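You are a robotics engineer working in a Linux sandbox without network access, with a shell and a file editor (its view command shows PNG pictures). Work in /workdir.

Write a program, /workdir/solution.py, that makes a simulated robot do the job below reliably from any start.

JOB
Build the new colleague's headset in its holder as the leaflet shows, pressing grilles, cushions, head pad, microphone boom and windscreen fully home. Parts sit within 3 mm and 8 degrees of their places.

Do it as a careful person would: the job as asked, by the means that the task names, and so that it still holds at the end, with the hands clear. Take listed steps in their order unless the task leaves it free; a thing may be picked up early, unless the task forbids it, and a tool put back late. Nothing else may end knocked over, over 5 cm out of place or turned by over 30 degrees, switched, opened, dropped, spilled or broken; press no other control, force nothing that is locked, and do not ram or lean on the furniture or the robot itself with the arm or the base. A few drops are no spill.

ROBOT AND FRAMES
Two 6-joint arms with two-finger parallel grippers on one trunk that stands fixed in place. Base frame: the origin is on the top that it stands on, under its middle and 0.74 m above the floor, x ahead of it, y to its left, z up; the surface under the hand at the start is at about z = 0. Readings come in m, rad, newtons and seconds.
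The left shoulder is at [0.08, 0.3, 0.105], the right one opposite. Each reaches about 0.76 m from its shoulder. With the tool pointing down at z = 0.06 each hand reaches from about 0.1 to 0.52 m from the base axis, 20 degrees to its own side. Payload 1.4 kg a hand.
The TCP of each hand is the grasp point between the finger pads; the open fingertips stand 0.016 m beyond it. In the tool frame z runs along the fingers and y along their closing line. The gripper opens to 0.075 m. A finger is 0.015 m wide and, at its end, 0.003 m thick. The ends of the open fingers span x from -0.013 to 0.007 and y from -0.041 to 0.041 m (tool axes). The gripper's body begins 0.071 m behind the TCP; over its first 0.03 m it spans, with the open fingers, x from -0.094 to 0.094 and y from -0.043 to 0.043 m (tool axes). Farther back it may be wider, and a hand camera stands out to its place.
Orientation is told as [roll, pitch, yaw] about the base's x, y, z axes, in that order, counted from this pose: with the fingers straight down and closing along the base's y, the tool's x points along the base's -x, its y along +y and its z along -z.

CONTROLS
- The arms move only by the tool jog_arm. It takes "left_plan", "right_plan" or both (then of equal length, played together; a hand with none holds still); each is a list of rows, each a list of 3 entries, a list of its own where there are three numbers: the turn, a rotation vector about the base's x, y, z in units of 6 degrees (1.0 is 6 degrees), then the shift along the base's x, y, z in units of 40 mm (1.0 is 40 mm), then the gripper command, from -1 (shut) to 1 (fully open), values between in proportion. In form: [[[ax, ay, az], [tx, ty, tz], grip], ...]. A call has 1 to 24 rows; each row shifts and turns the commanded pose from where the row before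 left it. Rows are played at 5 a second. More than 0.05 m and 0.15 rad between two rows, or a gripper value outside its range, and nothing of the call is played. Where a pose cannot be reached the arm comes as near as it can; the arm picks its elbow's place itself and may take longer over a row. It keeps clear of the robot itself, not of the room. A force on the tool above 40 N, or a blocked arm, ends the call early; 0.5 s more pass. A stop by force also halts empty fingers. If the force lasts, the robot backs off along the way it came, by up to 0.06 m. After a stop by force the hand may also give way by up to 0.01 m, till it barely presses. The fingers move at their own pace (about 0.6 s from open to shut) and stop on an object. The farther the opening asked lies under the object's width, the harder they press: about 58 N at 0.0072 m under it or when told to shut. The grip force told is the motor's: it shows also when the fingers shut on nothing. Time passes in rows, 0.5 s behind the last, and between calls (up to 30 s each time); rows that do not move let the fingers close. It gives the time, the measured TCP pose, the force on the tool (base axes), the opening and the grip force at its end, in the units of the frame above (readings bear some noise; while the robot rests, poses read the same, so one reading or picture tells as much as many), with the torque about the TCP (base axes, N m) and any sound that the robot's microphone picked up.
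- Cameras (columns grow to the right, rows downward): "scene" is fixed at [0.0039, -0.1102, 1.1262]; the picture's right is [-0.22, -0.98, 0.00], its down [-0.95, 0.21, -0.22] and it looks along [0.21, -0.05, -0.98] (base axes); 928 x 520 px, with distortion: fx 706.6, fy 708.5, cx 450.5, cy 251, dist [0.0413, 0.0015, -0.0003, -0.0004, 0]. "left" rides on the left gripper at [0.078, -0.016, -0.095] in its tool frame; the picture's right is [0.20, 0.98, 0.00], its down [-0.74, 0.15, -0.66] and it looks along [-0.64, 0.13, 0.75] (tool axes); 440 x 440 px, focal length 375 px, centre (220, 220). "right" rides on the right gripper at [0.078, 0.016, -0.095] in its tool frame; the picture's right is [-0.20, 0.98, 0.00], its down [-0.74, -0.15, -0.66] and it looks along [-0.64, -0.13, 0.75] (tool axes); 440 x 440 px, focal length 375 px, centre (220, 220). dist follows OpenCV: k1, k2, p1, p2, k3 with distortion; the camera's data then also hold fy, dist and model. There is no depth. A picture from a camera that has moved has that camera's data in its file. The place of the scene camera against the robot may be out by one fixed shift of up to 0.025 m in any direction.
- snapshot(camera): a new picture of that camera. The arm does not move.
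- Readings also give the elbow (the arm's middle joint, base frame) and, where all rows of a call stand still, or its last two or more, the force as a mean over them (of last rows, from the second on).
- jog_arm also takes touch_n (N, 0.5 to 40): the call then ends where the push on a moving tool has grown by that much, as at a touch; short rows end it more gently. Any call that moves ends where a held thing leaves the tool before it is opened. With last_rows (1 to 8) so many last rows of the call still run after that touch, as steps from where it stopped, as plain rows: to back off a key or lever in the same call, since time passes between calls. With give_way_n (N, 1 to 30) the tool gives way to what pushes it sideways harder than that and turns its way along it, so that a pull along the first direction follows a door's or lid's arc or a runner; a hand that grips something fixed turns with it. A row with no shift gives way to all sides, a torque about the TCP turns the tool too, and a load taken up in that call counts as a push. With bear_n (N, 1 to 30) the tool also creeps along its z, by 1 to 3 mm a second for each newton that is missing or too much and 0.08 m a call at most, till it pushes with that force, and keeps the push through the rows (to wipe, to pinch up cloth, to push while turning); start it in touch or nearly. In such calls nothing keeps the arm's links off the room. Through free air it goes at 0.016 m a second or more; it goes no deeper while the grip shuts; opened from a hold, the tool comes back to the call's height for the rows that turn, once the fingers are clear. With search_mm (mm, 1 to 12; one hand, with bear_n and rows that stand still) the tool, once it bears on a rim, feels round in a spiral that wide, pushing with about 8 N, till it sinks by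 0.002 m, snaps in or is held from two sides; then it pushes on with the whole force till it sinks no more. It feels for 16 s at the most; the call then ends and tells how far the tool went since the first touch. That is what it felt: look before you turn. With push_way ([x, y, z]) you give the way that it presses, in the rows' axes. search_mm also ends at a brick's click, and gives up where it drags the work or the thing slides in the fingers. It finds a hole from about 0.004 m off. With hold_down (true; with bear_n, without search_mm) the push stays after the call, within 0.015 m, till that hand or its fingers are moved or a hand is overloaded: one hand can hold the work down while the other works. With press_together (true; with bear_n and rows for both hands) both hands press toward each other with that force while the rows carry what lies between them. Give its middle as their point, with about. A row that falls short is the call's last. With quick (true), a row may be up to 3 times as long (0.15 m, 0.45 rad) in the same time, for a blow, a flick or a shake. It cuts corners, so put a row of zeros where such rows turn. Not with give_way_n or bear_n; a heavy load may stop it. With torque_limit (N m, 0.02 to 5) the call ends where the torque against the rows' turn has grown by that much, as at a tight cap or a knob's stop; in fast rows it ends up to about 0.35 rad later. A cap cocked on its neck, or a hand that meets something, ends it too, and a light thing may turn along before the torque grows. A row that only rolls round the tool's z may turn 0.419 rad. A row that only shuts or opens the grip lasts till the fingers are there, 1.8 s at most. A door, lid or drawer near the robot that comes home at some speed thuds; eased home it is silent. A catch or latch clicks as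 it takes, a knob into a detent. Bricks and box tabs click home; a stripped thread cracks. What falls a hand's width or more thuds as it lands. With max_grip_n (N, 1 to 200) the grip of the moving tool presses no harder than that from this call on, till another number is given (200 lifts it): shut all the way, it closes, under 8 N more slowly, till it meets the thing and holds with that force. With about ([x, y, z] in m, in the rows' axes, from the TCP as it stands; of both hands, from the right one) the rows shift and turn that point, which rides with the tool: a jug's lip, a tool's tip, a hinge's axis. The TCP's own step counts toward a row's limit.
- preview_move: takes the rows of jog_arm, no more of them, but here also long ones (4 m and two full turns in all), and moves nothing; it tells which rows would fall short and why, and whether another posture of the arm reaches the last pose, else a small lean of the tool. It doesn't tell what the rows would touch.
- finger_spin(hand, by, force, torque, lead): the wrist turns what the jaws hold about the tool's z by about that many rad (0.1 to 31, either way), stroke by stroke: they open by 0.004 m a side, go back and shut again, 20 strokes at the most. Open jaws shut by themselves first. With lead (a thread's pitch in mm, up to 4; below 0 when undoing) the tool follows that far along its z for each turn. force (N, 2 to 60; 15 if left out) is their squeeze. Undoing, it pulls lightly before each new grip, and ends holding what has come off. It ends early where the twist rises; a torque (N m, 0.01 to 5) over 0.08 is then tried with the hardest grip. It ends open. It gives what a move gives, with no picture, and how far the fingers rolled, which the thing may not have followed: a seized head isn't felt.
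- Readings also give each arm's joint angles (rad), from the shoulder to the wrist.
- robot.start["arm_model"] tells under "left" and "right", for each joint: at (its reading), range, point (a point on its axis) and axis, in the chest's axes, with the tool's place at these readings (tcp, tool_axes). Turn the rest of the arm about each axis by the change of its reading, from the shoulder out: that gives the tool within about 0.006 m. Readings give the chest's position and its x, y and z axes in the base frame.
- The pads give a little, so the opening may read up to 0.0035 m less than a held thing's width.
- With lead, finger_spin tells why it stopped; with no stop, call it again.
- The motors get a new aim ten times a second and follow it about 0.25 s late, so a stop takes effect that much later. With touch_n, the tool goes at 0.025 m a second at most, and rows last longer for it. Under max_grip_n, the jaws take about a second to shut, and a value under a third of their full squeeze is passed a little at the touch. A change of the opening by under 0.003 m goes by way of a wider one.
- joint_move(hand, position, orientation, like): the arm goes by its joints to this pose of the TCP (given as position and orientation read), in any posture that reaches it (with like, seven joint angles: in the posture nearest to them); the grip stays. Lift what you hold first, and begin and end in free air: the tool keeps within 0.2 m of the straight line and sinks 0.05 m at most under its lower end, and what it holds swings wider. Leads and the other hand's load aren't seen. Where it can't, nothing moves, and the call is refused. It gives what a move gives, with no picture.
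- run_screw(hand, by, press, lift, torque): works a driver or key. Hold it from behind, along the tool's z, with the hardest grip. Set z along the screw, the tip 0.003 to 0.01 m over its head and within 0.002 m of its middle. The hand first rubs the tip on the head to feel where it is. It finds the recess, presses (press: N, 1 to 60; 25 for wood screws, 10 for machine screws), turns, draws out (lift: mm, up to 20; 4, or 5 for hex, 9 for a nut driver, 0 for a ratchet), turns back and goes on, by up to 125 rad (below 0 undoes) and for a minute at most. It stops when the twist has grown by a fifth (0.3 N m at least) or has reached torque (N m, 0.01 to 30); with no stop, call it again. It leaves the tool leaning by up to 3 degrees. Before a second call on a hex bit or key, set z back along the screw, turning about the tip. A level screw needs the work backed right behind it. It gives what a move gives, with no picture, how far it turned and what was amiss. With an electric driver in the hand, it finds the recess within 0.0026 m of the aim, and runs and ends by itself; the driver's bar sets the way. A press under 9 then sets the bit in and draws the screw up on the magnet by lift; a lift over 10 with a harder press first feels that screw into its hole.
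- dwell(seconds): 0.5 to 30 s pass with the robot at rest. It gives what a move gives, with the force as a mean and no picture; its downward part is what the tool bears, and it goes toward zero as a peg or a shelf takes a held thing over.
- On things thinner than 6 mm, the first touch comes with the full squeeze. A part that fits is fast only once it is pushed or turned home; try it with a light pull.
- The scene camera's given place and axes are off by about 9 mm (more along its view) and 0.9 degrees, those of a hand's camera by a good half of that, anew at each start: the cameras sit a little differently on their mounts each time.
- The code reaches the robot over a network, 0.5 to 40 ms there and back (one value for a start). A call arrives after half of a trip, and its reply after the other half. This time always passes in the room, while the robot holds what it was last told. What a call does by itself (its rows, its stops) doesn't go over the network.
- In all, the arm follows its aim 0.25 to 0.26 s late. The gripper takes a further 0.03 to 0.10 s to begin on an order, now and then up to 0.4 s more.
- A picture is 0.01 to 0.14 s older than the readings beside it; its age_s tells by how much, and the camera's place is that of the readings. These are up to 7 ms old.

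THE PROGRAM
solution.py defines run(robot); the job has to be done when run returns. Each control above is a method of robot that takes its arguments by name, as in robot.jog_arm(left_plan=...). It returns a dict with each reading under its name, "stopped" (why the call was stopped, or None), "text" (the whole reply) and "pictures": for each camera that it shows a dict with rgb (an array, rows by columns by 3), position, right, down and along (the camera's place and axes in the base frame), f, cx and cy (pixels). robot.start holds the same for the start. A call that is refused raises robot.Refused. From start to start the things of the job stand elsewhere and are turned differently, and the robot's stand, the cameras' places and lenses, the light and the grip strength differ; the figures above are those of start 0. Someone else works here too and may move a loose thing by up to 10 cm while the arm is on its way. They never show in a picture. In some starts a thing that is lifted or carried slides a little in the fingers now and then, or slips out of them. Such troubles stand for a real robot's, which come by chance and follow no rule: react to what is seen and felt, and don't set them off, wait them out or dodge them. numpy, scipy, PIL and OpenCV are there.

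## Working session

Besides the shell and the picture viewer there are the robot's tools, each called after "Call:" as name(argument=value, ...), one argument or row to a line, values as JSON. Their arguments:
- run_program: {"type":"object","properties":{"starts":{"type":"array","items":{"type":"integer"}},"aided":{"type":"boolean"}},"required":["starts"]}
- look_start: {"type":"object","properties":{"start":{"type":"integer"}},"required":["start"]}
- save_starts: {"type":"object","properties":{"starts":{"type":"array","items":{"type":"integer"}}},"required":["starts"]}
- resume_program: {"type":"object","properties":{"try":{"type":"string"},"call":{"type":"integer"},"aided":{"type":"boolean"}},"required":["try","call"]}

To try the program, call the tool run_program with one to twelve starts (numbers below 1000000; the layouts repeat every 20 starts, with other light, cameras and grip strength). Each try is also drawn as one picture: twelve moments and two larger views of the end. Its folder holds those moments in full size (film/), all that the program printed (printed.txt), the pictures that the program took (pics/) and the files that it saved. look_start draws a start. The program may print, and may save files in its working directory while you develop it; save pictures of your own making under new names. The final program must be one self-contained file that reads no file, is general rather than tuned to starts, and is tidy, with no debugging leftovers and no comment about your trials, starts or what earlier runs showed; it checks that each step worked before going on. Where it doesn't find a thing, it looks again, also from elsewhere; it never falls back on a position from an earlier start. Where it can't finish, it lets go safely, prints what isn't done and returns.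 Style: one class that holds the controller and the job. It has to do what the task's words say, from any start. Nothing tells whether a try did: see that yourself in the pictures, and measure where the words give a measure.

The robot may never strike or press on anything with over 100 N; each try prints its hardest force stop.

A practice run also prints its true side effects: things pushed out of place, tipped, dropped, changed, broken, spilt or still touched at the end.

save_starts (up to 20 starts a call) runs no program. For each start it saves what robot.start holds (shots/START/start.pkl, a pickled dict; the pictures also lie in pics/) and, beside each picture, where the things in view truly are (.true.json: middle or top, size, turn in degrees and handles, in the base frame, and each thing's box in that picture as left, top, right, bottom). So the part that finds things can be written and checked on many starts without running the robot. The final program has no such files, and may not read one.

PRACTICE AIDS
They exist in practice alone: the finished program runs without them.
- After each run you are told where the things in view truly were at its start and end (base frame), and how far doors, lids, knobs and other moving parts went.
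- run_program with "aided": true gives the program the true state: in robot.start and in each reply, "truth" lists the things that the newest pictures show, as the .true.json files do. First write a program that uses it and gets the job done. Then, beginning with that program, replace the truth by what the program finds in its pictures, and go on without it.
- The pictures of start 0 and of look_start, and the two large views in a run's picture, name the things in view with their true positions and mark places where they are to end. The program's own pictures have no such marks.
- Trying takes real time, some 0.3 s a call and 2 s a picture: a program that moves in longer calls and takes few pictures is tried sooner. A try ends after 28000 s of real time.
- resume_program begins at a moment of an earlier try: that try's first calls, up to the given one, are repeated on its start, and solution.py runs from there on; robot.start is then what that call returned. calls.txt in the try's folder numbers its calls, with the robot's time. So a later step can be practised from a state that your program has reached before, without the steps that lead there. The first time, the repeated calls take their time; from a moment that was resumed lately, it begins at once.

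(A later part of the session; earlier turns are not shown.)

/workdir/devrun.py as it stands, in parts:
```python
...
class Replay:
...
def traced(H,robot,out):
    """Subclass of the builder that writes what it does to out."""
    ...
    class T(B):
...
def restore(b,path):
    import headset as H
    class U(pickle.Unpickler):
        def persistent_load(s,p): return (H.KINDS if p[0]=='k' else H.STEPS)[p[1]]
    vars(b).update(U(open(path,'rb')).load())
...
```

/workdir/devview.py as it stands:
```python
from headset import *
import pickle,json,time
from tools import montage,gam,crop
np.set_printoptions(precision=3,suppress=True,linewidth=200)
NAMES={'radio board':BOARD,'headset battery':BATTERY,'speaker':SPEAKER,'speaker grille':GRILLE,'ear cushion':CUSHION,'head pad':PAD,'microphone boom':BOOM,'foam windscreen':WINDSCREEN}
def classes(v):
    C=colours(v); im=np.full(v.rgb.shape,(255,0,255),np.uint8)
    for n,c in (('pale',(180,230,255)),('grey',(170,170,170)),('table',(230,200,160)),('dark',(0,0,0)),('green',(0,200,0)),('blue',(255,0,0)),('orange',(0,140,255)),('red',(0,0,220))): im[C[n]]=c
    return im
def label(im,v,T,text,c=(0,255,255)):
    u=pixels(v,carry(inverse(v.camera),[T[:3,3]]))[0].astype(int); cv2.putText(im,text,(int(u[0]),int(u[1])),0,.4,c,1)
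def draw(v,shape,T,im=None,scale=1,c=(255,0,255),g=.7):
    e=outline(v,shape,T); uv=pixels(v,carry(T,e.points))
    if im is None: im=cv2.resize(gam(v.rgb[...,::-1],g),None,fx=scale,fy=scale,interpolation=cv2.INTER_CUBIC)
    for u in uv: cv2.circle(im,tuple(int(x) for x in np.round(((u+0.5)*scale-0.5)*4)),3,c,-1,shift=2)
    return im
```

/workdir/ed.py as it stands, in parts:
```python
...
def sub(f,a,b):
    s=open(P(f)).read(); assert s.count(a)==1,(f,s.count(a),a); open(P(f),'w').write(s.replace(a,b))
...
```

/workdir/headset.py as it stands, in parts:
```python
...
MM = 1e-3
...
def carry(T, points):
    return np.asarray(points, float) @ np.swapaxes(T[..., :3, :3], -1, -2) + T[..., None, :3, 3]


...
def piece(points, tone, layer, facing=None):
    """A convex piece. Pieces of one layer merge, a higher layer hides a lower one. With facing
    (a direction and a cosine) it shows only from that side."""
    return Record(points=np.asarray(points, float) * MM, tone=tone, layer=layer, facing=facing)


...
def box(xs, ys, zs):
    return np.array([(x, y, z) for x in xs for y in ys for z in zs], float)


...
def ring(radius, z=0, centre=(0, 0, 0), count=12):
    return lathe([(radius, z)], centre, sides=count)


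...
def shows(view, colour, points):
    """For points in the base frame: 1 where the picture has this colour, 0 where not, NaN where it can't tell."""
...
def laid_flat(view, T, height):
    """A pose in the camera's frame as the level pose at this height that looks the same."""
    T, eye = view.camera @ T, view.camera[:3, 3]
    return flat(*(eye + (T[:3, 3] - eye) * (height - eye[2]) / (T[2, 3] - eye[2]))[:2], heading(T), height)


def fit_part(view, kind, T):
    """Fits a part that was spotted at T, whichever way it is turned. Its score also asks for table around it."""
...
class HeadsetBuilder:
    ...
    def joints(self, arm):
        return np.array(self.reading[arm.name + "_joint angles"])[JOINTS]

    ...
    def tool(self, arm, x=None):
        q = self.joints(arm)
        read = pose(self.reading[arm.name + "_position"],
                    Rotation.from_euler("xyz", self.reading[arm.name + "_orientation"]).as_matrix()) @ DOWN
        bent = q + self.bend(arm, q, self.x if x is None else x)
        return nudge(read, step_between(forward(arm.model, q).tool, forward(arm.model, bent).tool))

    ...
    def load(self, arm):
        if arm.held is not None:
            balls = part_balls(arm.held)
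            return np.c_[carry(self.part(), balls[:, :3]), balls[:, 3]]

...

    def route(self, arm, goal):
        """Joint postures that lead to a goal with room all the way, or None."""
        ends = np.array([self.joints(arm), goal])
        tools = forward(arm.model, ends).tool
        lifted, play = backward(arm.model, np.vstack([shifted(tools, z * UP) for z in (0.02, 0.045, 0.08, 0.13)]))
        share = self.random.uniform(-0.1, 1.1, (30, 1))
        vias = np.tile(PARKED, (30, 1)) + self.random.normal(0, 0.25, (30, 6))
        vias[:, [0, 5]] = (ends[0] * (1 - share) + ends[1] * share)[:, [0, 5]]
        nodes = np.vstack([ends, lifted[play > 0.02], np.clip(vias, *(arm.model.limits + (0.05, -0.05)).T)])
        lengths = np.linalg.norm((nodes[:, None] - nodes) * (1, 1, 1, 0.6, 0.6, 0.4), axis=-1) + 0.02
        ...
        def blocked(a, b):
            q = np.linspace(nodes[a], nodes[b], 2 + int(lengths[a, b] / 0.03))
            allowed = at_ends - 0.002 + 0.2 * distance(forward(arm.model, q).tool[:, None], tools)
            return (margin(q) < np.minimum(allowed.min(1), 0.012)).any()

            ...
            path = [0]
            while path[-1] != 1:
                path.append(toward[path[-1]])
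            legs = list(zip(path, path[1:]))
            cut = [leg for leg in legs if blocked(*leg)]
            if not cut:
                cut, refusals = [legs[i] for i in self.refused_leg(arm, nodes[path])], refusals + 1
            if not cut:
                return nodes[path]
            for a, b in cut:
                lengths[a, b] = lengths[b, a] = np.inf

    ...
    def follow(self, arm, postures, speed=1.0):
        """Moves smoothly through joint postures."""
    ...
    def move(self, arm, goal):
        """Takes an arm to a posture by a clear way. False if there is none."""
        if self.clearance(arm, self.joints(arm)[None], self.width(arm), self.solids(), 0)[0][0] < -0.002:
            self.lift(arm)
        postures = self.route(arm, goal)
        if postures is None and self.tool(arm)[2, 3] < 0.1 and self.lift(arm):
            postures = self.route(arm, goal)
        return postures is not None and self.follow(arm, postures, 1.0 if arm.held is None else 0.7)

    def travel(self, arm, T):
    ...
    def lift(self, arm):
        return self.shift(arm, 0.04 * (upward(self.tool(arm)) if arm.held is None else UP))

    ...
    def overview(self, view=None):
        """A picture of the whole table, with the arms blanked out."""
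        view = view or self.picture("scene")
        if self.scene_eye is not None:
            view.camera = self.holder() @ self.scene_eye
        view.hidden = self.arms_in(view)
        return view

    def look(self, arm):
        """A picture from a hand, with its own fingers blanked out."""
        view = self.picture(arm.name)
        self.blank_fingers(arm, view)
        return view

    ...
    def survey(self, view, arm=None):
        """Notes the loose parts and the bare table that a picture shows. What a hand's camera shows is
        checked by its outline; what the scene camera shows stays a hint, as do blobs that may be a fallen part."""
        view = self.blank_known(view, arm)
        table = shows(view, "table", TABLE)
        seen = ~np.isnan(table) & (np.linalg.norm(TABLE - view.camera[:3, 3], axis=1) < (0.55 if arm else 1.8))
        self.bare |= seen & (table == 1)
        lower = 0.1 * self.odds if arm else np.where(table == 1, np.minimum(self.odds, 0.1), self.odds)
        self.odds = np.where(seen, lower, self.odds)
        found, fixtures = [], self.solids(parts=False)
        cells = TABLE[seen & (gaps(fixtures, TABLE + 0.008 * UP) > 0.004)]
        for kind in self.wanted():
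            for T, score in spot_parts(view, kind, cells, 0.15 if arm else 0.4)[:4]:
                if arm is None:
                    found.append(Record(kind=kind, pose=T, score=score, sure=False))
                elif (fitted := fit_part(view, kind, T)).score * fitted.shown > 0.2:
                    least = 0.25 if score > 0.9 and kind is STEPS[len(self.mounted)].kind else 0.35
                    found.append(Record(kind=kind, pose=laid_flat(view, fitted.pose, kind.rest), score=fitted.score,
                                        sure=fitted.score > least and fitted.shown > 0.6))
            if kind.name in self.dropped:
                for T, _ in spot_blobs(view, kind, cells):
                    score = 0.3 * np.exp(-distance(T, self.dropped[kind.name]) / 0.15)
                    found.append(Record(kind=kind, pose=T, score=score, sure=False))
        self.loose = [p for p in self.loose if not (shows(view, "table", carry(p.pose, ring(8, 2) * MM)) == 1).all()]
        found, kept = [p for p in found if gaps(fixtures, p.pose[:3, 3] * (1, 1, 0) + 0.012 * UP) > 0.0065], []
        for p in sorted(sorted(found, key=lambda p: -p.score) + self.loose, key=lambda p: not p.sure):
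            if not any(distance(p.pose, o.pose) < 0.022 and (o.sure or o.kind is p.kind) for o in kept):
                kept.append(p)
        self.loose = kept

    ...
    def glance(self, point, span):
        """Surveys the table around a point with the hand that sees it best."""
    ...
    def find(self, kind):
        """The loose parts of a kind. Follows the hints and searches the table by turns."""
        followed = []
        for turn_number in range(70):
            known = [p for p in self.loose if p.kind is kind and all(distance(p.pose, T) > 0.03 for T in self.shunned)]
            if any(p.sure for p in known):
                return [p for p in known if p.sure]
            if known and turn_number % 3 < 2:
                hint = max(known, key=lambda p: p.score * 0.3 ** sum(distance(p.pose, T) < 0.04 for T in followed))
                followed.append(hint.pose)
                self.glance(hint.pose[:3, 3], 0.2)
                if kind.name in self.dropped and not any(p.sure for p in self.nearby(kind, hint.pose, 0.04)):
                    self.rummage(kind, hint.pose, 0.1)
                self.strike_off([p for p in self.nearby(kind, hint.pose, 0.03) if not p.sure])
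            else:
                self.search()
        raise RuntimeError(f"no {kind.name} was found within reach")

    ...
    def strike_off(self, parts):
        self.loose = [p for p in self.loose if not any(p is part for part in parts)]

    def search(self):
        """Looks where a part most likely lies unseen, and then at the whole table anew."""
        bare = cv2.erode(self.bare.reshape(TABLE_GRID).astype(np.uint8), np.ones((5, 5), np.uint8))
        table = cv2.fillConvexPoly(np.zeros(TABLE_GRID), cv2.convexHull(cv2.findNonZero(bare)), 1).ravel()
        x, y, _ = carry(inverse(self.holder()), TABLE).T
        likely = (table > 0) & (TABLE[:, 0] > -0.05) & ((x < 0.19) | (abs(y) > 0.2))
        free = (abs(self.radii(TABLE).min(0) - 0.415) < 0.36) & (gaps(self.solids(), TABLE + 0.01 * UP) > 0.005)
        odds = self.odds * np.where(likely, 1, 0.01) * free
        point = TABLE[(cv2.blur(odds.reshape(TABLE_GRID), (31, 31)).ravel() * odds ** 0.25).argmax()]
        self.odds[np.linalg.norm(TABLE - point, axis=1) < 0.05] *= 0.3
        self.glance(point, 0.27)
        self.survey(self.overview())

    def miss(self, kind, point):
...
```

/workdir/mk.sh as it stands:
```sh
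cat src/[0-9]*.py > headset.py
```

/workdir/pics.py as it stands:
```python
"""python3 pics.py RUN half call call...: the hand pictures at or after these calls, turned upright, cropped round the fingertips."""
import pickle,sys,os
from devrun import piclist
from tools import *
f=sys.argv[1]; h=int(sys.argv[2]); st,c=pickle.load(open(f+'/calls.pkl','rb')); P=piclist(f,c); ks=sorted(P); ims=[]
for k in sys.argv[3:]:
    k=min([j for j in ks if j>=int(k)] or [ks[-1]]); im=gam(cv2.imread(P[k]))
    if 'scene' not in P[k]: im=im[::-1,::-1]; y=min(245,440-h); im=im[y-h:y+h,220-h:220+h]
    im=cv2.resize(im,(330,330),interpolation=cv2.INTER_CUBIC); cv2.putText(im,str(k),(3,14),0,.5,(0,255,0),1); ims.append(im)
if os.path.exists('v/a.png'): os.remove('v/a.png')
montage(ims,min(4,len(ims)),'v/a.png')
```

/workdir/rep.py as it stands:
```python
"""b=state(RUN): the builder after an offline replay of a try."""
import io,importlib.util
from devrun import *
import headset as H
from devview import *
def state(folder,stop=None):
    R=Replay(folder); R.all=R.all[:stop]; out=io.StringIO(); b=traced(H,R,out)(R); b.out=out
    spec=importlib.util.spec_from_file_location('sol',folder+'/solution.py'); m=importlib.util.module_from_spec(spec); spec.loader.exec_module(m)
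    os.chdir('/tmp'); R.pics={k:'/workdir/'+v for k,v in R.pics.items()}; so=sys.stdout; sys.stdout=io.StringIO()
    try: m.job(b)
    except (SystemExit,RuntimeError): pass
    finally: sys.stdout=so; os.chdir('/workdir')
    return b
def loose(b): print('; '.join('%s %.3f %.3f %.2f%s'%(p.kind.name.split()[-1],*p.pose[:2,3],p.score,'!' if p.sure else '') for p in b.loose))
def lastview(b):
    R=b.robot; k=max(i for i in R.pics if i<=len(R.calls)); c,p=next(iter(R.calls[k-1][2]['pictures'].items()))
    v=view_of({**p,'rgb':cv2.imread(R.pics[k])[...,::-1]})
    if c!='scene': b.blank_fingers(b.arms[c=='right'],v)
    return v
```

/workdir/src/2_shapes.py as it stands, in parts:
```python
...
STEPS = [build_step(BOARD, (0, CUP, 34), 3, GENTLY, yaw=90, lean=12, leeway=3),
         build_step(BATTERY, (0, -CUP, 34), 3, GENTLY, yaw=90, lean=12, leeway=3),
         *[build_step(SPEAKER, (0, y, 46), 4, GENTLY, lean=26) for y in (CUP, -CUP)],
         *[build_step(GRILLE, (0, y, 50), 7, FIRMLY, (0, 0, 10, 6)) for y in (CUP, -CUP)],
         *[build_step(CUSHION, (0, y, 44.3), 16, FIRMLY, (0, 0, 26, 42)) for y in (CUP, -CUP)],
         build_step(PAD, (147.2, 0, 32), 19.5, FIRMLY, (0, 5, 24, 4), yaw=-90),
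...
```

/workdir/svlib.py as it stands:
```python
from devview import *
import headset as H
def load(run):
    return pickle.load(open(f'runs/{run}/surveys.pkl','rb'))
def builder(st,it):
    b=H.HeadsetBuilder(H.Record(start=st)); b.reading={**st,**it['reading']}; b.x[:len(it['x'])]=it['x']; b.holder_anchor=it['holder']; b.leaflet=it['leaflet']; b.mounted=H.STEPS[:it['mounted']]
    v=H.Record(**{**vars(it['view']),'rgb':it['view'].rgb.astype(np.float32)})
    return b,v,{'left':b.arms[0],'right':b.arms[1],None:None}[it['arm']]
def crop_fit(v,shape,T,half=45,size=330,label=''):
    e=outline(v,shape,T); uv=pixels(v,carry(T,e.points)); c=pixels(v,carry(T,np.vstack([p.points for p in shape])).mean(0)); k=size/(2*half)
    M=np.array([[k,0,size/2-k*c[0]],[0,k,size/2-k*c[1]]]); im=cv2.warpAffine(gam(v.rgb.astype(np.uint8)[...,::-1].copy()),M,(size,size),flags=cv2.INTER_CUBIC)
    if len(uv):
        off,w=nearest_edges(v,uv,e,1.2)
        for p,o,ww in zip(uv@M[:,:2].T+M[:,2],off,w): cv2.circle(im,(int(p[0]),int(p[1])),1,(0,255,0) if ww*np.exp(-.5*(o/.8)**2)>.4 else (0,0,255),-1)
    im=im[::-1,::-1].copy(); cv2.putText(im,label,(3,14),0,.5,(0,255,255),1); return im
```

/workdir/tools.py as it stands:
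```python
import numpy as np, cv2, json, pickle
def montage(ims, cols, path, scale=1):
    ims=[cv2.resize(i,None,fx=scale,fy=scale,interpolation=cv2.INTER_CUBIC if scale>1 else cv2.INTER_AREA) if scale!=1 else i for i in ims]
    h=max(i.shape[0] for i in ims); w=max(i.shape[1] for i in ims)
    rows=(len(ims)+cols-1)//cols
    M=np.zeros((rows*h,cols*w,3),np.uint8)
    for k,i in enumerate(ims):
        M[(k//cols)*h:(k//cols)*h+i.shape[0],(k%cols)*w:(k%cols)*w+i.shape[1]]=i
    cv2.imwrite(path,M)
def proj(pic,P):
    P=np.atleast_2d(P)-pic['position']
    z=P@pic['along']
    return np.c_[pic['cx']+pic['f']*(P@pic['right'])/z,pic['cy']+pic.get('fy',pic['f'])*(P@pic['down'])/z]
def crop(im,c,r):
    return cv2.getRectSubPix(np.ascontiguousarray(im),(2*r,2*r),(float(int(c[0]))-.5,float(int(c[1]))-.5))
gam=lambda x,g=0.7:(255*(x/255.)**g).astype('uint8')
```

```bash
cd /workdir && awk '{n=substr($1,2)+0} (n>=812&&n<=837)||(n>=1079)' runs/046_start54/trace.txt | sed 's/  */ /g' | cut -c1-130 | head -90; python3 - <<'E'
import pickle
st,c=pickle.load(open('runs/046_start54/calls.pkl','rb'))
for i in (869,870,898,899,927,928,929,930):
    n,k,r=c[i]; print(i+1,n,r.get('text','')[:300] if n=='preview_move' else [(a,b) for a,b in r.items() if 'reach' in a], r.get('right_joint angles'), r.get('right_position'))
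E
python3 pics.py runs/046_start54 220 818 829 832 1082
```

```text
[814] learn see_held ok sup 0.43 n 41 surp 1 [-0.4 -0.8 -0.6 -0.9 1.3 -1.3]
[814] < pick True
[814] STATE s10_814
[814] > mount right windscreen
[818] learn see_held ok sup 0.50 n 41 surp 0 [-0.1 -0.1 0.1 -0.9 0.5 -0.3]
[818] learn see_holder NO sup 0.22 n 86 surp 1 [ 1.4 -0.3 -0.3 1.1 -0.5 2.3]
[818] work False [-37.1 -1. 1.9 -9. -2.1 2.8] w 20.9
[821] learn see_held ok sup 0.49 n 40 surp 0 [-0. -0.1 -0. -1.3 0.1 0.3]
[821] learn see_holder ok sup 0.28 n 159 surp 0 [ 0.6 -0.2 -0.2 -2.1 4. -7.5]
[821] work True [-29.2 1.6 0.4 4. -4.2 -4.8] w 20.9
[821] > line_up right windscreen
[823] learn see_held ok sup 0.44 n 42 surp 0 [-0. 0. -0.1 0. 0.7 -1. ]
[823] learn see_holder ok sup 0.26 n 164 surp 0 [-0.5 0.2 0.1 -0. -0.4 0.6]
[823] work True [-19.9 -0.4 0.8 4.9 -6.2 8.2] w 20.9
[825] learn see_held ok sup 0.44 n 42 surp 0 [-0. 0. -0.1 1.3 0.5 -1.1]
[825] learn see_holder ok sup 0.26 n 168 surp 0 [-0.3 0.2 0.1 -0.1 -0.3 0.6]
[825] work True [-19.9 0.5 0.8 0.4 -5.3 -0.4] w 20.9
[827] learn see_held ok sup 0.43 n 42 surp 0 [-0. 0. -0.1 0.9 0.4 -0.9]
[827] learn see_holder ok sup 0.29 n 144 surp 0 [-0.1 0. 0. -0.1 -0.4 0.8]
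[827] work True [-20.2 -0.4 0.7 0.7 -0.3 -0.6] w 20.9
[829] learn see_held ok sup 0.43 n 42 surp 0 [-0. -0. -0.1 0. 0.5 -0.7]
[829] learn see_holder NO sup 0.24 n 130 surp 0 [-0.4 -0.2 0. 0.3 -1.1 2.2]
[829] work False [-21.8 -0.6 -0.5 0.2 1. -3.8] w 20.9
[829] < line_up False
[832] learn see_held ok sup 0.48 n 41 surp 0 [-0. -0.1 0.1 -1.3 0.4 -0. ]
[832] learn see_holder NO sup 0.25 n 151 surp 0 [ 0.7 -0.2 -0. 0.2 -0. 0.1]
[832] work False [-30.7 2. 0.8 4.6 -6.2 0.3] w 20.9
[835] learn see_held ok sup 0.49 n 41 surp 0 [-0. -0. 0.1 -1. 0.2 0.2]
[835] learn see_holder NO sup 0.22 n 137 surp 0 [-0.2 0. 0.2 -0.2 0.3 -0.5]
[835] work False [-31. -0.2 0.6 5.8 -3. 7.2] w 20.9
[837] < mount False
[837] > put_down right
[1079] learn see_held ok sup 0.54 n 41 surp 0 [ 0. 0.3 -0.1 -2.3 -1.5 2.7]
[1079] < pick True
[1079] STATE s10_1079
[1079] > mount right windscreen
[1082] learn see_held ok sup 0.58 n 41 surp 0 [-0. 0. -0. -0.4 -0.2 0.2]
[1082] learn see_holder NO sup 0.23 n 137 surp 1 [ 1.5 1.3 -0.2 -2.2 1.9 -0.1]
[1082] work False [-37. 0.4 1.3 5.1 3.8 -0.4] w 20.9
[1085] learn see_held ok sup 0.57 n 41 surp 0 [-0. 0. -0. -0.4 -0.3 0.4]
[1085] learn see_holder NO sup 0.17 n 159 surp 1 [ 2.5 0.8 -0.5 -0.6 -0.4 1.9]
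[1085] work False [-30.8 0.4 0.6 -2.4 -3.3 3.2] w 20.9
[1088] learn see_held ok sup 0.57 n 41 surp 0 [-0. -0. -0.1 -1. -0. 0.2]
[1088] learn see_holder NO sup 0.18 n 142 surp 1 [ 3.5 1.7 -0.2 -2.1 4. -4.2]
[1088] work False [-32.1 -0.1 1. -0.5 -4.2 1.9] w 20.9
[1091] learn see_held ok sup 0.58 n 41 surp 0 [ 0. 0. -0.1 -0.6 -0. 0.1]
[1091] learn see_holder NO sup 0.20 n 138 surp 1 [ 3.2 1.8 -0.3 -1.7 2.4 -2.5]
[1091] work False [-31.4 -0.4 0.3 -0.4 -2.7 -2. ] w 20.9
[1093] < mount False
[1093] > put_down right
[1099] learn see_held ok sup 0.57 n 41 surp 0 [-0. 0.1 -0.1 -0.8 0. 0.1]
[1101] press 2 F [-1.4 2.2 7. ]
[1102] LETGO slant 2 w 20.9
[1104] < put_down None
[1104] > inspect right
[1107] learn see_holder ok sup 0.62 n 514 surp 0 [ -1.4 0.9 1.2 -2.1 1.3 -10.8]
[1107] < inspect None
[1107] > pick left windscreen
[1116] learn see_part ok sup 0.52 n 101 surp 0 [ 0.3 -1.2 -2.1 -0.1 12.3 -7.8]
[1118] learn see_part ok sup 0.46 n 110 surp 0 [ 0. -0.3 -0.3 0.4 2.6 -1.9]
[1119] press 2 F [-0.4 0. 7.9]
[1120] FEEL True shift 0.4 tip now 2.0 F [-0.4, 0.0, 7.9] mount [ 0. 0. -0.]
[1122] learn see_part ok sup 0.44 n 111 surp 0 [-0.1 0. -0.1 0.6 2.1 -1.3]
[1124] learn see_part WIDE 0.43 sup 0.55 n 109 surp 1 [ 0.2 -0. -0.9 40.9 0.9 6.7]
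[1126] learn see_part ok sup 0.62 n 110 surp 1 [ 0.3 0.6 -0.1 10. -3.1 3.4]
[1128] learn see_part ok sup 0.62 n 111 surp 1 [-0.3 0.4 0. 4.7 -1.7 -0.2]
[1131] learn see_held ok sup 0.67 n 77 surp 1 [-0.3 0.5 -0.1 -1.5 6.2 -6.4]
[1131] < pick True
[1131] > put_down left
[1134] learn see_held ok sup 0.67 n 77 surp 0 [-0. 0. -0.3 0.7 1.6 -1.3]
[1136] press 2 F [0.4 0.2 5.2]
[1137] LETGO slant 0 w 20.9
[1139] < put_down None
[1139] > pick right windscreen
[1148] learn see_part ok sup 0.43 n 71 surp 0 [ 0.8 0. -0.7 -1.6 21.2 -31.1]
[1150] learn see_part ok sup 0.48 n 83 surp 0 [-0.1 -0.5 -0.7 0.2 -0.8 1.2]
[1151] press 2 F [ 0.8 -1.4 6.7]
[1152] FEEL True shift 0.4 tip now 1.2 F [0.8, -1.4, 6.7] mount [ 0. -0. -0.]
[1154] learn see_part ok sup 0.47 n 85 surp 0 [ 0.2 0.2 -0.4 -0.5 1. -0.7]
[1156] learn see_part ok sup 0.48 n 83 surp 0 [ 0.1 -0.1 -0.4 -0. -0.2 0.5]
[1158] learn see_part ok sup 0.47 n 84 surp 0 [-0.2 0.1 -0.2 0.1 -0.5 0.3]
[1161] learn see_held ok sup 0.51 n 40 surp 0 [-0. 0.4 -0.1 -3.2 -1.8 3.2]
[1161] < pick True
[1161] STATE s10_1161
[1161] > mount right windscreen
[1162] REFUSED [2] 4 by 0.003 m and 0.0 rad; no clear posture reaches the last pose from here; it does with the tool turned by [0.
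[1163] REFUSED [2] 4 by 0.003 m and 0.0 rad; no clear posture reaches the last pose from here; it does with the tool turned by [0.
[1167] learn see_held ok sup 0.63 n 40 surp 0 [-0. -0. -0.2 -2.6 -1.1 2.2]
[1167] learn see_holder ok sup 0.29 n 178 surp 1 [ 1.8 1.3 -0.5 -1.9 2.9 -0.1]
[1167] work True [-35. 5.3 1.7 37. -8.8 -21.4] w 20.9
870 preview_move every row is in reach None None
871 jog_arm [('right hand out of reach, approached as far as the arm can', "row 20 (row 20: the arm would meet the robot's body; short by 0.003 m and 0.0 rad)")] [1.141, -0.079, 0.0, 2.272, 1.272, 1.59, 0.438] [0.0958, -0.1853, 0.0588]
899 preview_move every row is in reach None None
900 jog_arm [('right hand out of reach, approached as far as the arm can', "row 11 (row 11: the arm would meet the robot's body; short by 0.006 m and 0.0 rad)")] [1.021, -0.124, 0.0, 2.276, 1.278, 1.459, 0.286] [0.0949, -0.1841, 0.0662]
928 preview_move every row is in reach None None
929 jog_arm [] [1.178, -0.675, 0.0, 1.606, 1.175, 1.803, 0.621] [0.1509, -0.1156, 0.3521]
930 jog_arm [] [1.262, -0.037, 0.0, 2.161, 1.365, 1.712, 0.616] [0.0992, -0.1717, 0.0753]
931 jog_arm [('right hand out of reach, approached as far as the arm can', "row 3 (row 3: the arm would meet the robot's body; short by 0.004 m and 0.0 rad)")] [1.264, 0.0, 0.0, 2.19, 1.372, 1.703, 0.616] [0.094, -0.1824, 0.0692]
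```

View /workdir/v/a.png

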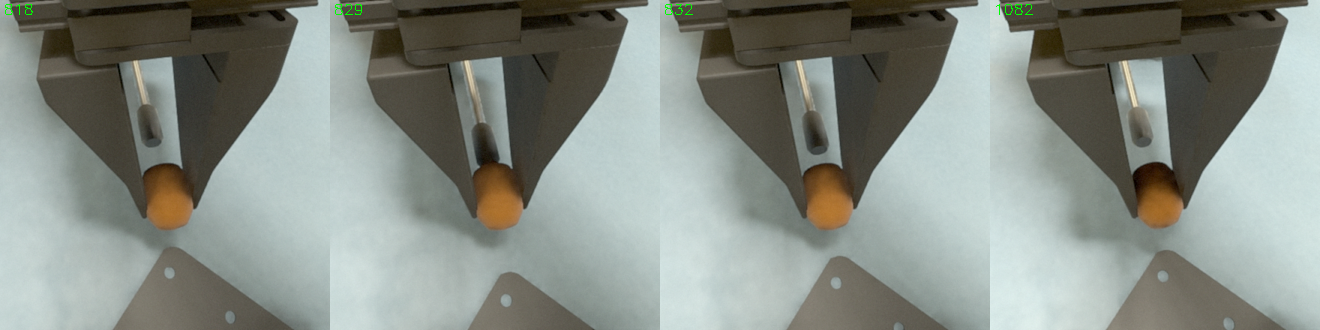

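```bash
cd /workdir && grep -n "def finger_shape" -A22 src/2_shapes.py; cat > t.py <<'E'
from devrun import *
from devview import *
import headset as H, io, os
ims=[]
for st,c0,n in (('s10_814',814,3),('s10_1079',1079,1),('s10_1161',1161,1)):
    R=Replay('runs/046_start54'); T=traced(H,R,io.StringIO()); b=T(R); restore(b,f'runs/046_start54/{st}.state'); R.calls=R.all[:c0]
    got=[]
    def hook(s,view,shape,f,ok,who):
        if who=='see_holder':
            im=gam(view.rgb[...,::-1],.7); im[view.hidden]=im[view.hidden]*(1,.6,.6)
            got.append(draw(view,shape,f.pose,im.astype(np.uint8))[::-1,::-1]); print(st,f.support,f.count)
            if len(got)>=n: raise SystemExit
    T.hook=hook
    try: T._mount(b,b.arms[1],STEPS[10])
    except SystemExit: pass
    ims.append(got[-1])
if os.path.exists('v/a.png'): os.remove('v/a.png')
cv2.imwrite('v/a.png',np.hstack(ims))
E
python3 t.py
```

```text
42:def finger_shape(opening):
43-    tip = [(6, .1, 16), (-6, .1, 16), (6.2, 2.9, 16), (-6, 2, 16)]
44-    mid = [(7.2, 0, -11), (6.4, 7.6, -11), (-28.5, .7, -11), (-28.5, 3, -11)]
45-    top = [(10, 1, -38), (6.9, 18.5, -38), (-52.5, 2.7, -38), (-52.5, 10, -38)]
46-    root = [(14, 0, -52), (14, 21, -52), (-90, 0, -52), (-90, 10, -52)]
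47-    return [piece((np.array(points) + (0, opening / 2 / MM, 0)) * (1, side, 1), tone, 1)
48-            for side in (-1, 1) for points, tone in ((tip + mid, "dark"), (mid + top, "dark"), (top + root, None))]
49-
50-
51-# The holder's frame has its origin on the table midway between the cups; x points to the band's top.
52-CUP = 50
53-BAND = np.array([(35.4, 58.2), (53.9, 69), (78.1, 77), (103.4, 80.1), (117.4, 78), (131.9, 70.8),
54-                 (144.3, 58.2), (150.9, 43.8), (152.7, 30.3)])
55-BAND = np.r_[BAND, BAND[::-1] * (1, -1)]
56-PLATE_SHAPE = [piece(rounded_box((-35.7, 169.3), (-99.8, 99.8), (0, 30), 2.5), "warm", 1)]
57-
58-
59-def frame_shape():
60-    """The headset's band and the socket for the boom."""
61-    shape = [piece(box((-46.6, -25), (CUP - 7.5, CUP + 7.5), (31.1, 43.5)), "dark", 2),
62-             piece(lathe([(3, -46.6)], (0, CUP, 37), axis=0, sides=24), "light", 3, ((-1, 0, 0), 0.2))]
63-    for a, b in zip(BAND, BAND[1:]):
64-        across = (b - a)[::-1] * (1, -1) * 2.3 / np.linalg.norm(b - a)
s10_814 0.22082045475443532 86
s10_814 0.27740336992343423 159
s10_814 0.2557215530600223 164
s10_1079 0.22742259218279615 137
s10_1161 0.29345902696206844 178
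```

View /workdir/v/a.png

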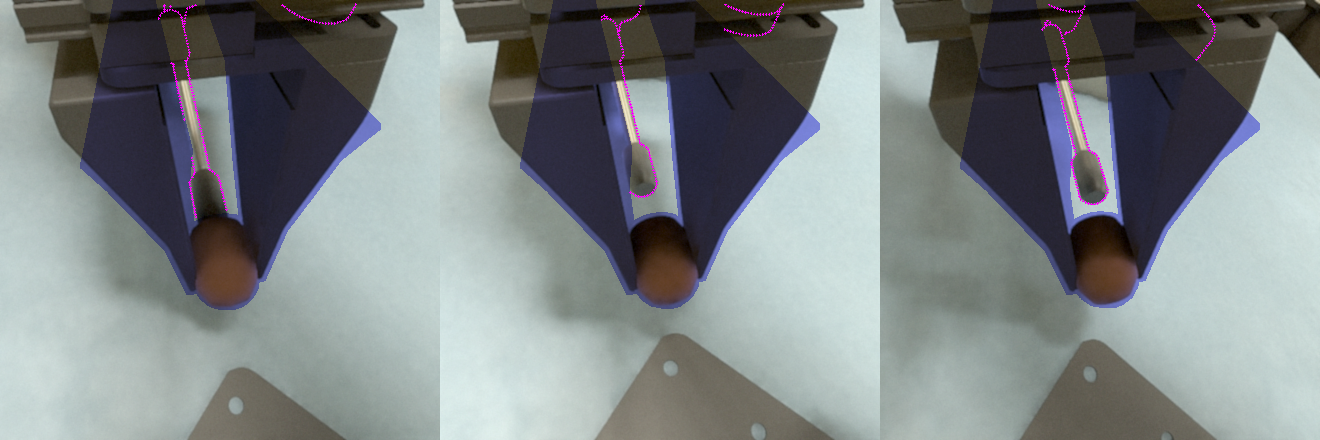

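```bash
cd /workdir && cp -r src src_ctx11 && cp headset.py headset046.py && cat > e.py <<'E'
from ed import *
sub('2','''    return [piece((np.array(points) + (0, opening / 2 / MM, 0)) * (1, side, 1), tone, 1)
            for side in (-1, 1) for points, tone in ((tip + mid, "dark"), (mid + top, "dark"), (top + root, None))]
''','''    palm = piece(box((-40, 12), (-46, 46), (-80, -58)), None, 1)
    return [palm] + [piece((np.array(points) + (0, opening / 2 / MM, 0)) * (1, side, 1), tone, 1) for side in (-1, 1)
                     for points, tone in ((tip + mid, "dark"), (mid + top, "dark"), (top + root, None))]
''')
sub('5','''                elif (fitted := fit_part(view, kind, T)).score * fitted.shown > 0.2:
''','''                elif (fitted := fit_part(view, kind, T)).score * fitted.shown > 0.2 or score * fitted.shown > 0.65:
''')
sub('5','''                    found.append(Record(kind=kind, pose=laid_flat(view, fitted.pose, kind.rest), score=fitted.score,
                                        sure=fitted.score > least and fitted.shown > 0.6))
''','''                    sure = fitted.score > least and fitted.shown > 0.6
                    found.append(Record(kind=kind, pose=laid_flat(view, fitted.pose, kind.rest), sure=sure,
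                                        score=fitted.score if sure else max(fitted.score, score * fitted.shown)))
''')
sub('5','''        self.loose = [p for p in self.loose if not (shows(view, "table", carry(p.pose, ring(8, 2) * MM)) == 1).all()]
''','''        self.strike_off([p for p in self.loose if (arm or not p.sure)
                         and (shows(view, "table", carry(p.pose, ring(8, 2) * MM)) == 1).all()])
''')
sub('6','''        """Looks where a part most likely lies unseen, and then at the whole table anew."""
''','''        """Looks at the whole table anew, and then closely where a part most likely lies unseen."""
        self.survey(self.overview())
''')
sub('6','''        self.glance(point, 0.27)
        self.survey(self.overview())
''','''        self.glance(point, 0.27)
''')
sub('4','''    def route(self, arm, goal):
        """Joint postures that lead to a goal with room all the way, or None."""''','''    def route(self, arm, goal, room):
        """Joint postures that lead to a goal with this much room, less only toward the ends; or None."""''')
sub('4','np.minimum(allowed.min(1), 0.012)).any()','np.minimum(allowed.min(1), room)).any()')
sub('4','                return nodes[path]\n','                return list(nodes[path])\n')
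sub('4','''        """Takes an arm to a posture by a clear way. False if there is none."""''','''        """Takes an arm by a clear way to a posture, or very near it if its own body is in the way. Else False."""''')
sub('4','''        postures = self.route(arm, goal)
        if postures is None and self.tool(arm)[2, 3] < 0.1 and self.lift(arm):
            postures = self.route(arm, goal)
        return postures is not None and self.follow(arm, postures, 1.0 if arm.held is None else 0.7)
''','''        postures = self.route(arm, goal, 0.022) or self.route(arm, goal, 0.012)
        if postures is None and self.tool(arm)[2, 3] < 0.1 and self.lift(arm):
            postures = self.route(arm, goal, 0.012)
        return postures is not None and (self.follow(arm, postures, 1.0 if arm.held is None else 0.7)
                                         or not self.reading["stopped"] and abs(self.joints(arm) - goal).max() < 0.08)
''')
E
python3 e.py && sh mk.sh && python3 t.py; cat ed.py
```

```text
s10_814 0.36035835884978096 35
DIVERGED at 820 jog_arm snapshot
s10_1079 0.3333381247203255 36
s10_1161 0.5683662147324312 65
import glob
def P(f): return glob.glob("/workdir/src/%s*"%f)[0]
def sub(f,a,b):
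    s=open(P(f)).read(); assert s.count(a)==1,(f,s.count(a),a); open(P(f),'w').write(s.replace(a,b))
def span(f,a,b,new):
    s=open(P(f)).read(); i=s.index(a); j=s.index(b,i) if b else len(s); open(P(f),'w').write(s[:i]+new+s[j:])
```

View /workdir/v/a.png

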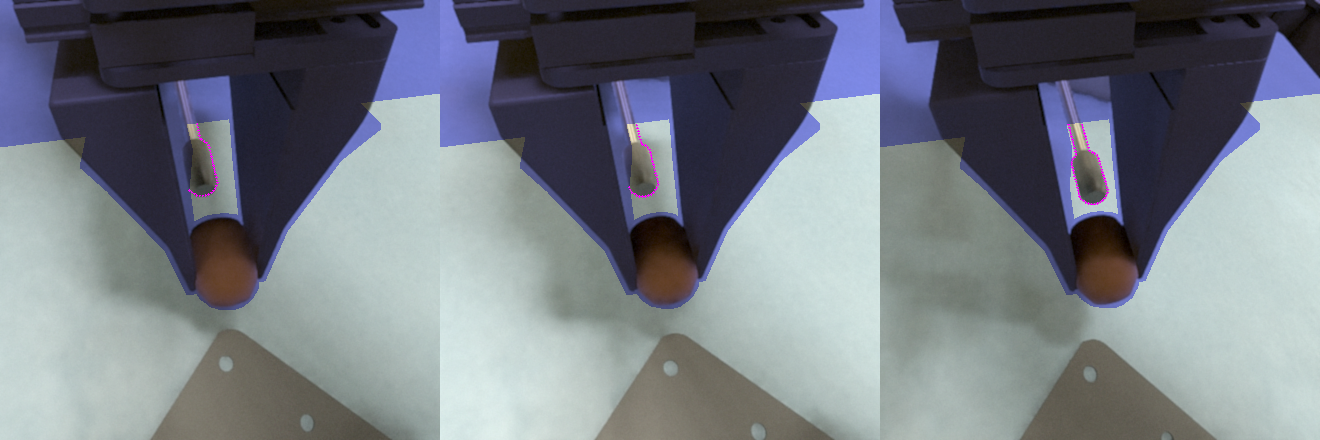

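```bash
cd /workdir && python3 - <<'E'
from ed import *
sub('2','box((-40, 12), (-46, 46), (-80, -58))','box((-40, 12), (-40, 40), (-80, -66))')
E
sh mk.sh; cat > t2.py <<'E'
from devrun import *
from devview import *
import headset as H, io, os, glob
ims=[]
for run,sts in (('046_start54',('s10_814','s9_691')),('046_start56',(0,6)),('046_start57',(2,9))):
  for st in sts:
    f=glob.glob(f'runs/{run}/s{st}_*.state')[0] if isinstance(st,int) else f'runs/{run}/{st}.state'
    c0=int(f.split('_')[-1][:-6])
    R=Replay('runs/'+run); b=traced(H,R,io.StringIO())(R); restore(b,f); R.calls=R.all[:c0-1]
    arm=[a for a in b.arms if a.held is not None][0]; v=b.look(arm)
    im=gam(v.rgb[...,::-1],.7); im[v.hidden]=im[v.hidden]*(1,.6,.6); ims.append(im.astype(np.uint8)[::-1,::-1])
if os.path.exists('v/a.png'): os.remove('v/a.png')
cv2.imwrite('v/a.png',np.vstack([np.hstack(ims[:3]),np.hstack(ims[3:])])[np.r_[0:260,440:700]])
E
python3 t2.py
```

```text
(no output)
```

View /workdir/v/a.png

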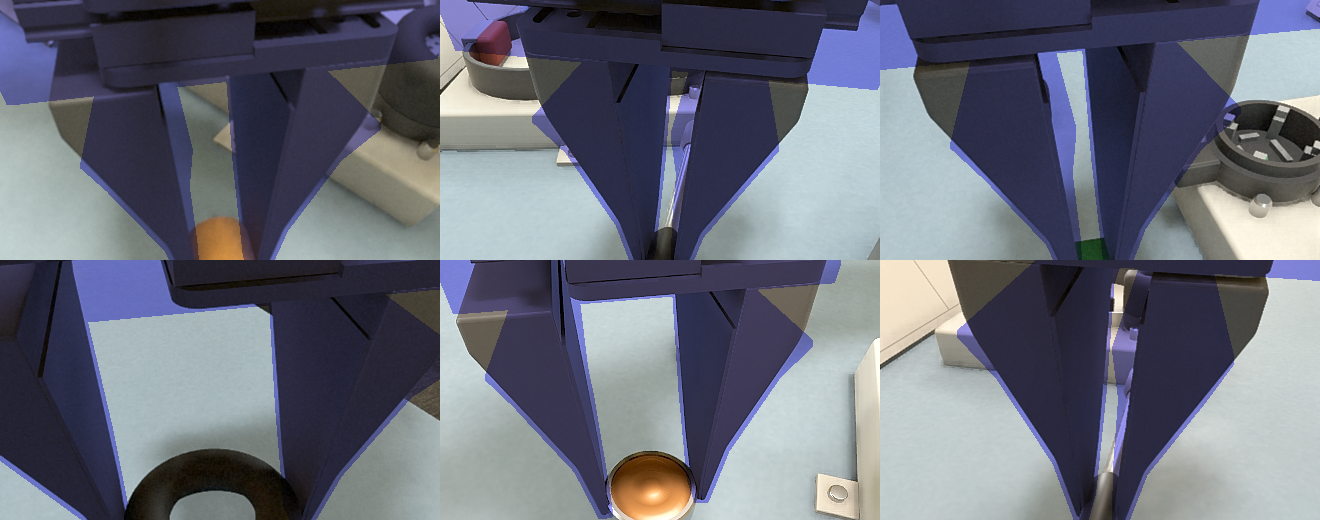

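```bash
cd /workdir && python3 - <<'E'
from ed import *
sub('2','root = [(14, 0, -52), (14, 21, -52), (-90, 0, -52), (-90, 10, -52)]','root = [(11, 2, -52), (9, 22, -52), (11, 2, -66), (9, 22, -66), (-90, 0, -52), (-90, 10, -52)]')
E
sh mk.sh; python3 t2.py; python3 - <<'E'
import cv2,numpy as np,os
a=[cv2.imread(f'/workdir/runs/046_start{s}/film.png')[600:] for s in (59,72)]
if os.path.exists('/workdir/v/b.png'): os.remove('/workdir/v/b.png')
cv2.imwrite('/workdir/v/b.png',np.vstack(a))
E
```

```text
(no output)
```

View /workdir/v/a.png

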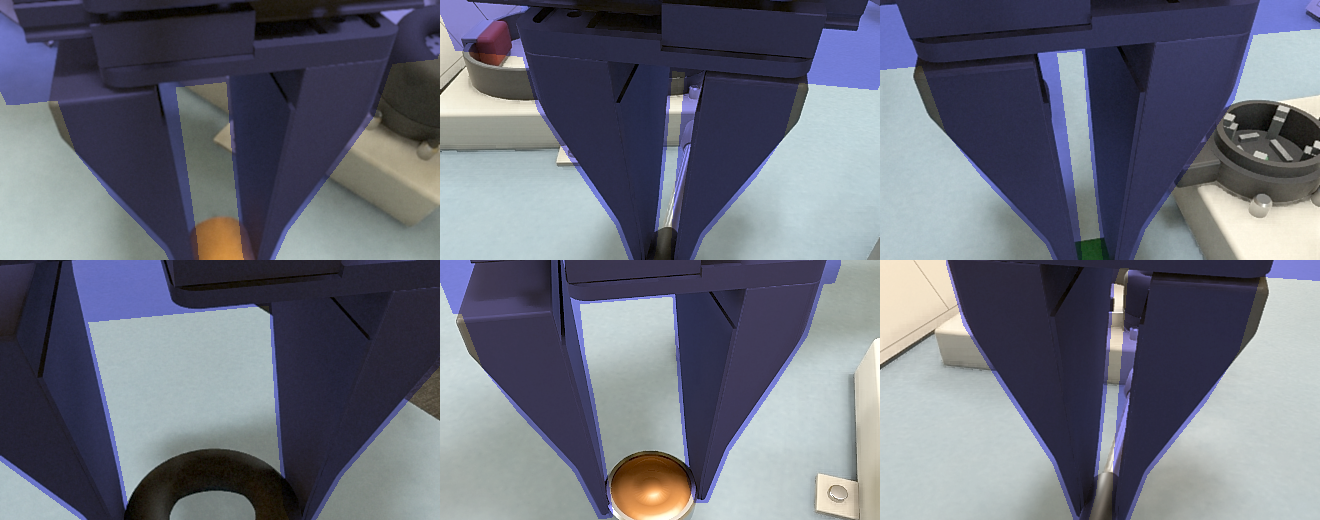

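View /workdir/v/b.png

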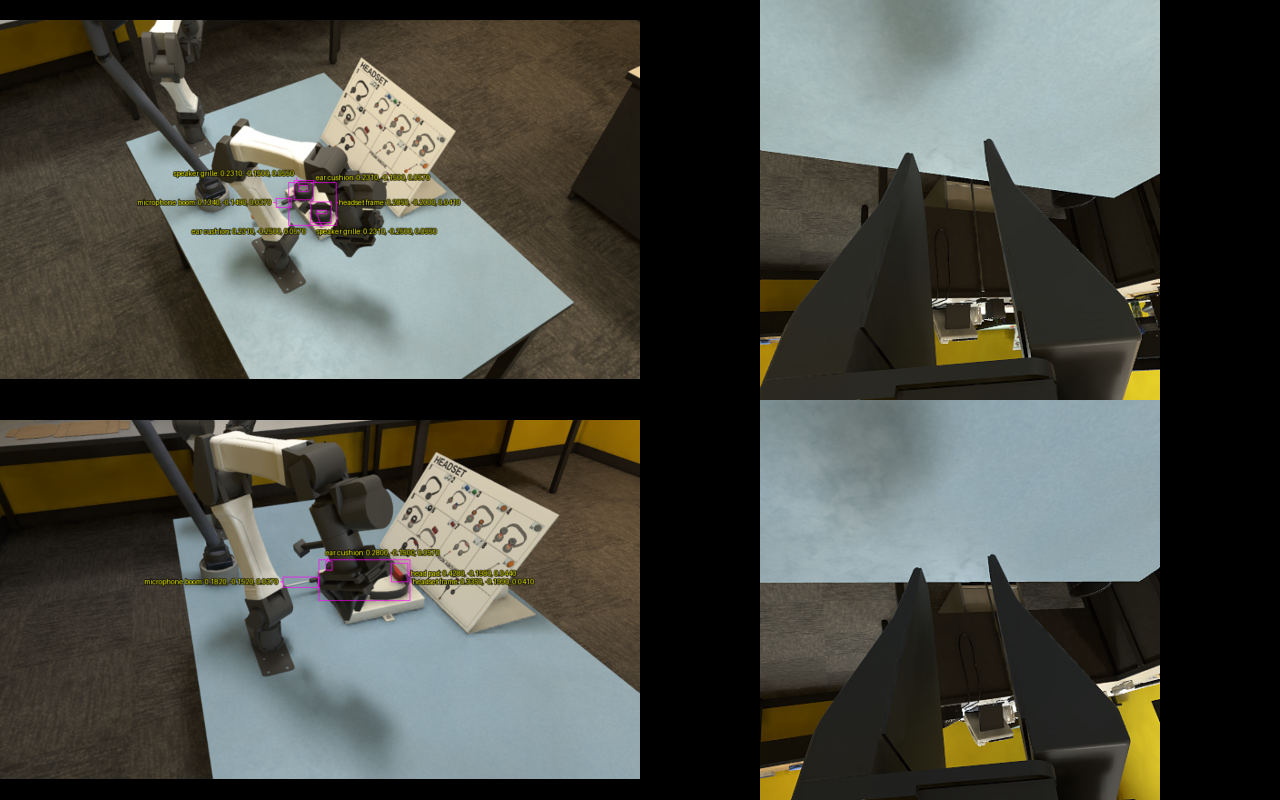

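```bash
cd /workdir && python3 - <<'E'
import cv2,numpy as np,os,glob
from tools import gam
ims=[]
for s in (59,72,54):
    f=sorted(glob.glob(f'/workdir/runs/046_start{s}/pics/*.png'),key=lambda p:int(os.path.basename(p).split('_')[0]))[-1]
    ims.append(gam(cv2.imread(f))[::-1,::-1])
if os.path.exists('/workdir/v/a.png'): os.remove('/workdir/v/a.png')
cv2.imwrite('/workdir/v/a.png',np.hstack(ims))
E
cat dettest.py | head -40; cat survtest.py | head -50; for s in 59 72; do grep -E "CHECK|HEARD" runs/046_start$s/trace.txt | tr -s ' ' | tr '\n' ';'; echo; done
```

```text
from svlib import *
import sys
from feas import NAMES
def truths(n):
    tr={}
    for c in ('scene','left','right'):
        for t in json.load(open(f'shots/{n%20}/pics/000_{c}.true.json'))['things']:
            if t['name'] in NAMES: tr[tuple(t['centre'])]=NAMES[t['name']].name
    return tr
out=[]
for run in sys.argv[2:]:
    st,items=load(run); tr=truths(int(run.split('start')[1]))
    for it in items:
        if it['arm'] is None: continue
        b,v,arm=builder(st,it); colours(v); w=b.blank_known(v,arm)
        seen=~np.isnan(shows(w,'table',TABLE))&(np.linalg.norm(TABLE-w.camera[:3,3],axis=1)<.55)
        known=[(k,np.array(c[:2])) for c,k in tr.items()]+[(a[0],a[1][:2,3]) for j in items for a in j['after'] if a[2] and abs(j['call']-it['call'])<40]
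        for kind in b.wanted():
            for T,sc in spot_parts(w,kind,TABLE[seen],.15)[:4]:
                f=fit_part(w,kind,T); L=laid_flat(w,f.pose,kind.rest)
                true=any(k==kind.name and np.linalg.norm(c-L[:2,3])<.02 for k,c in known)
                body=paint(w,kind.shape,f.pose)>0; around=grown(body,4)&~grown(body,2)&~w.hidden; C=colours(w)
                out.append(dict(run=run,call=it['call'],kind=kind.name,true=true,sc=sc,sup=f.support,score=f.score,shown=f.shown,count=f.count,table=C['table'][around].mean() if around.any() else 0,
                    notkey=1-C[kind.marks[0][0]][around].mean() if around.any() else 0,im=crop_fit(w,kind.shape,f.pose,half=max(20,int(.8*kind.size[0]*375/f.pose[2,3])),size=110) if f.support>.3 else None))
pickle.dump(out,open(sys.argv[1],'wb'))
from rep import *
import json,sys
for folder in sys.argv[1:]:
    n=int(folder.split('start')[1])%20
    tr=[t for c in ('scene','left','right') for t in json.load(open(f'shots/{n}/pics/000_{c}.true.json'))['things'] if t['name'] in NAMES]
    F=H.fit_part; rows=[]
    def fp(view,kind,T):
        f=F(view,kind,T); P=laid_flat(view,f.pose,kind.rest); t=min(tr,key=lambda t:np.hypot(*(P[:2,3]-t['centre'][:2]))); d=np.hypot(*(P[:2,3]-t['centre'][:2]))
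        if f.support>.3: rows.append((d<.025 and NAMES[t['name']] is kind,kind.name.split()[-1],'%s@%d'%(t['name'].split()[-1],d*1000),'sup %.2f n %d shown %.2f dist %.2f score %.2f'%(f.support,f.count,f.shown,np.linalg.norm(f.pose[:3,3]),f.score)))
        return f
    H.fit_part=fp; b=state(folder); H.fit_part=F
    for r in sorted(rows): print(*r)
    loose(b)
[102] CHECK True radio board 0.69 [0.6 0.4 0. ];[140] CHECK True battery 0.67 [ 0.2 -0.8 0. ];[179] CHECK True speaker 0.59 [ 0. -0.8 0. ];[236] CHECK True speaker 0.49 [0.5 1.4 0. ];[264] HEARD snap;[270] CHECK True grille 0.75 [-0. -0. 0.];[321] HEARD snap;[327] CHECK True grille 0.76 [ 0. -0.1 0. ];[361] HEARD snap;[367] CHECK True cushion 0.83 [-0. 0. 0.];[407] HEARD snap;[413] CHECK True cushion 0.85 [-0. 0.1 0. ];[444] HEARD snap;[450] CHECK True head pad 0.61 [ 0.3 -0.1 0. ];[539] HEARD snap;[545] CHECK True microphone boom 0.67 [-0.8 -0.2 0. ];[589] HEARD snap;[595] CHECK True windscreen 0.38 [-0.3 -0.2 0. ];
[129] CHECK True radio board 0.59 [-0.1 0.3 0. ];[168] CHECK True battery 0.67 [-0.4 0.1 0. ];[195] CHECK True speaker 0.69 [-0.3 -0.2 0. ];[242] CHECK True speaker 0.65 [-0.3 -0.2 0. ];[274] HEARD snap;[280] CHECK True grille 0.80 [-0. 0. 0.];[322] HEARD snap;[328] CHECK True grille 0.80 [0.1 0. 0. ];[357] HEARD snap;[363] CHECK True cushion 0.86 [0. 0.1 0. ];[437] HEARD snap;[443] CHECK True cushion 0.87 [0.1 0.1 0. ];[479] HEARD snap;[485] CHECK True head pad 0.61 [0.2 0. 0. ];[548] HEARD snap;[554] CHECK True microphone boom 0.74 [-1.3 -0. 0. ];[639] HEARD snap;[645] CHECK True windscreen 0.37 [-2.6 -2.4 0. ];
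```

View /workdir/v/a.png

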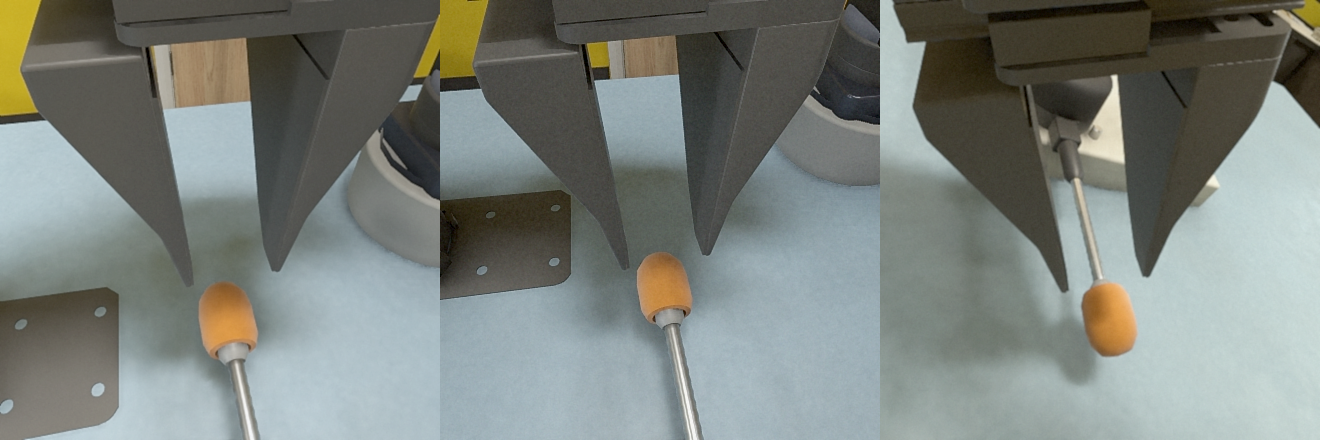

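```bash
cd /workdir && python3 - <<'E'
from ed import *
sub('6','if known and turn_number % 3 < 2:','if known and 3 * len(followed) < 2 * (turn_number + 1):')
E
sh mk.sh; awk 'length>120' headset.py; cat solution.py; cmp solution.py shim.py
```

```text
import sys; sys.path.insert(0,'/workdir')
from devrun import *
def job(b):
    b.build()
def run(robot): go(robot,job)
```

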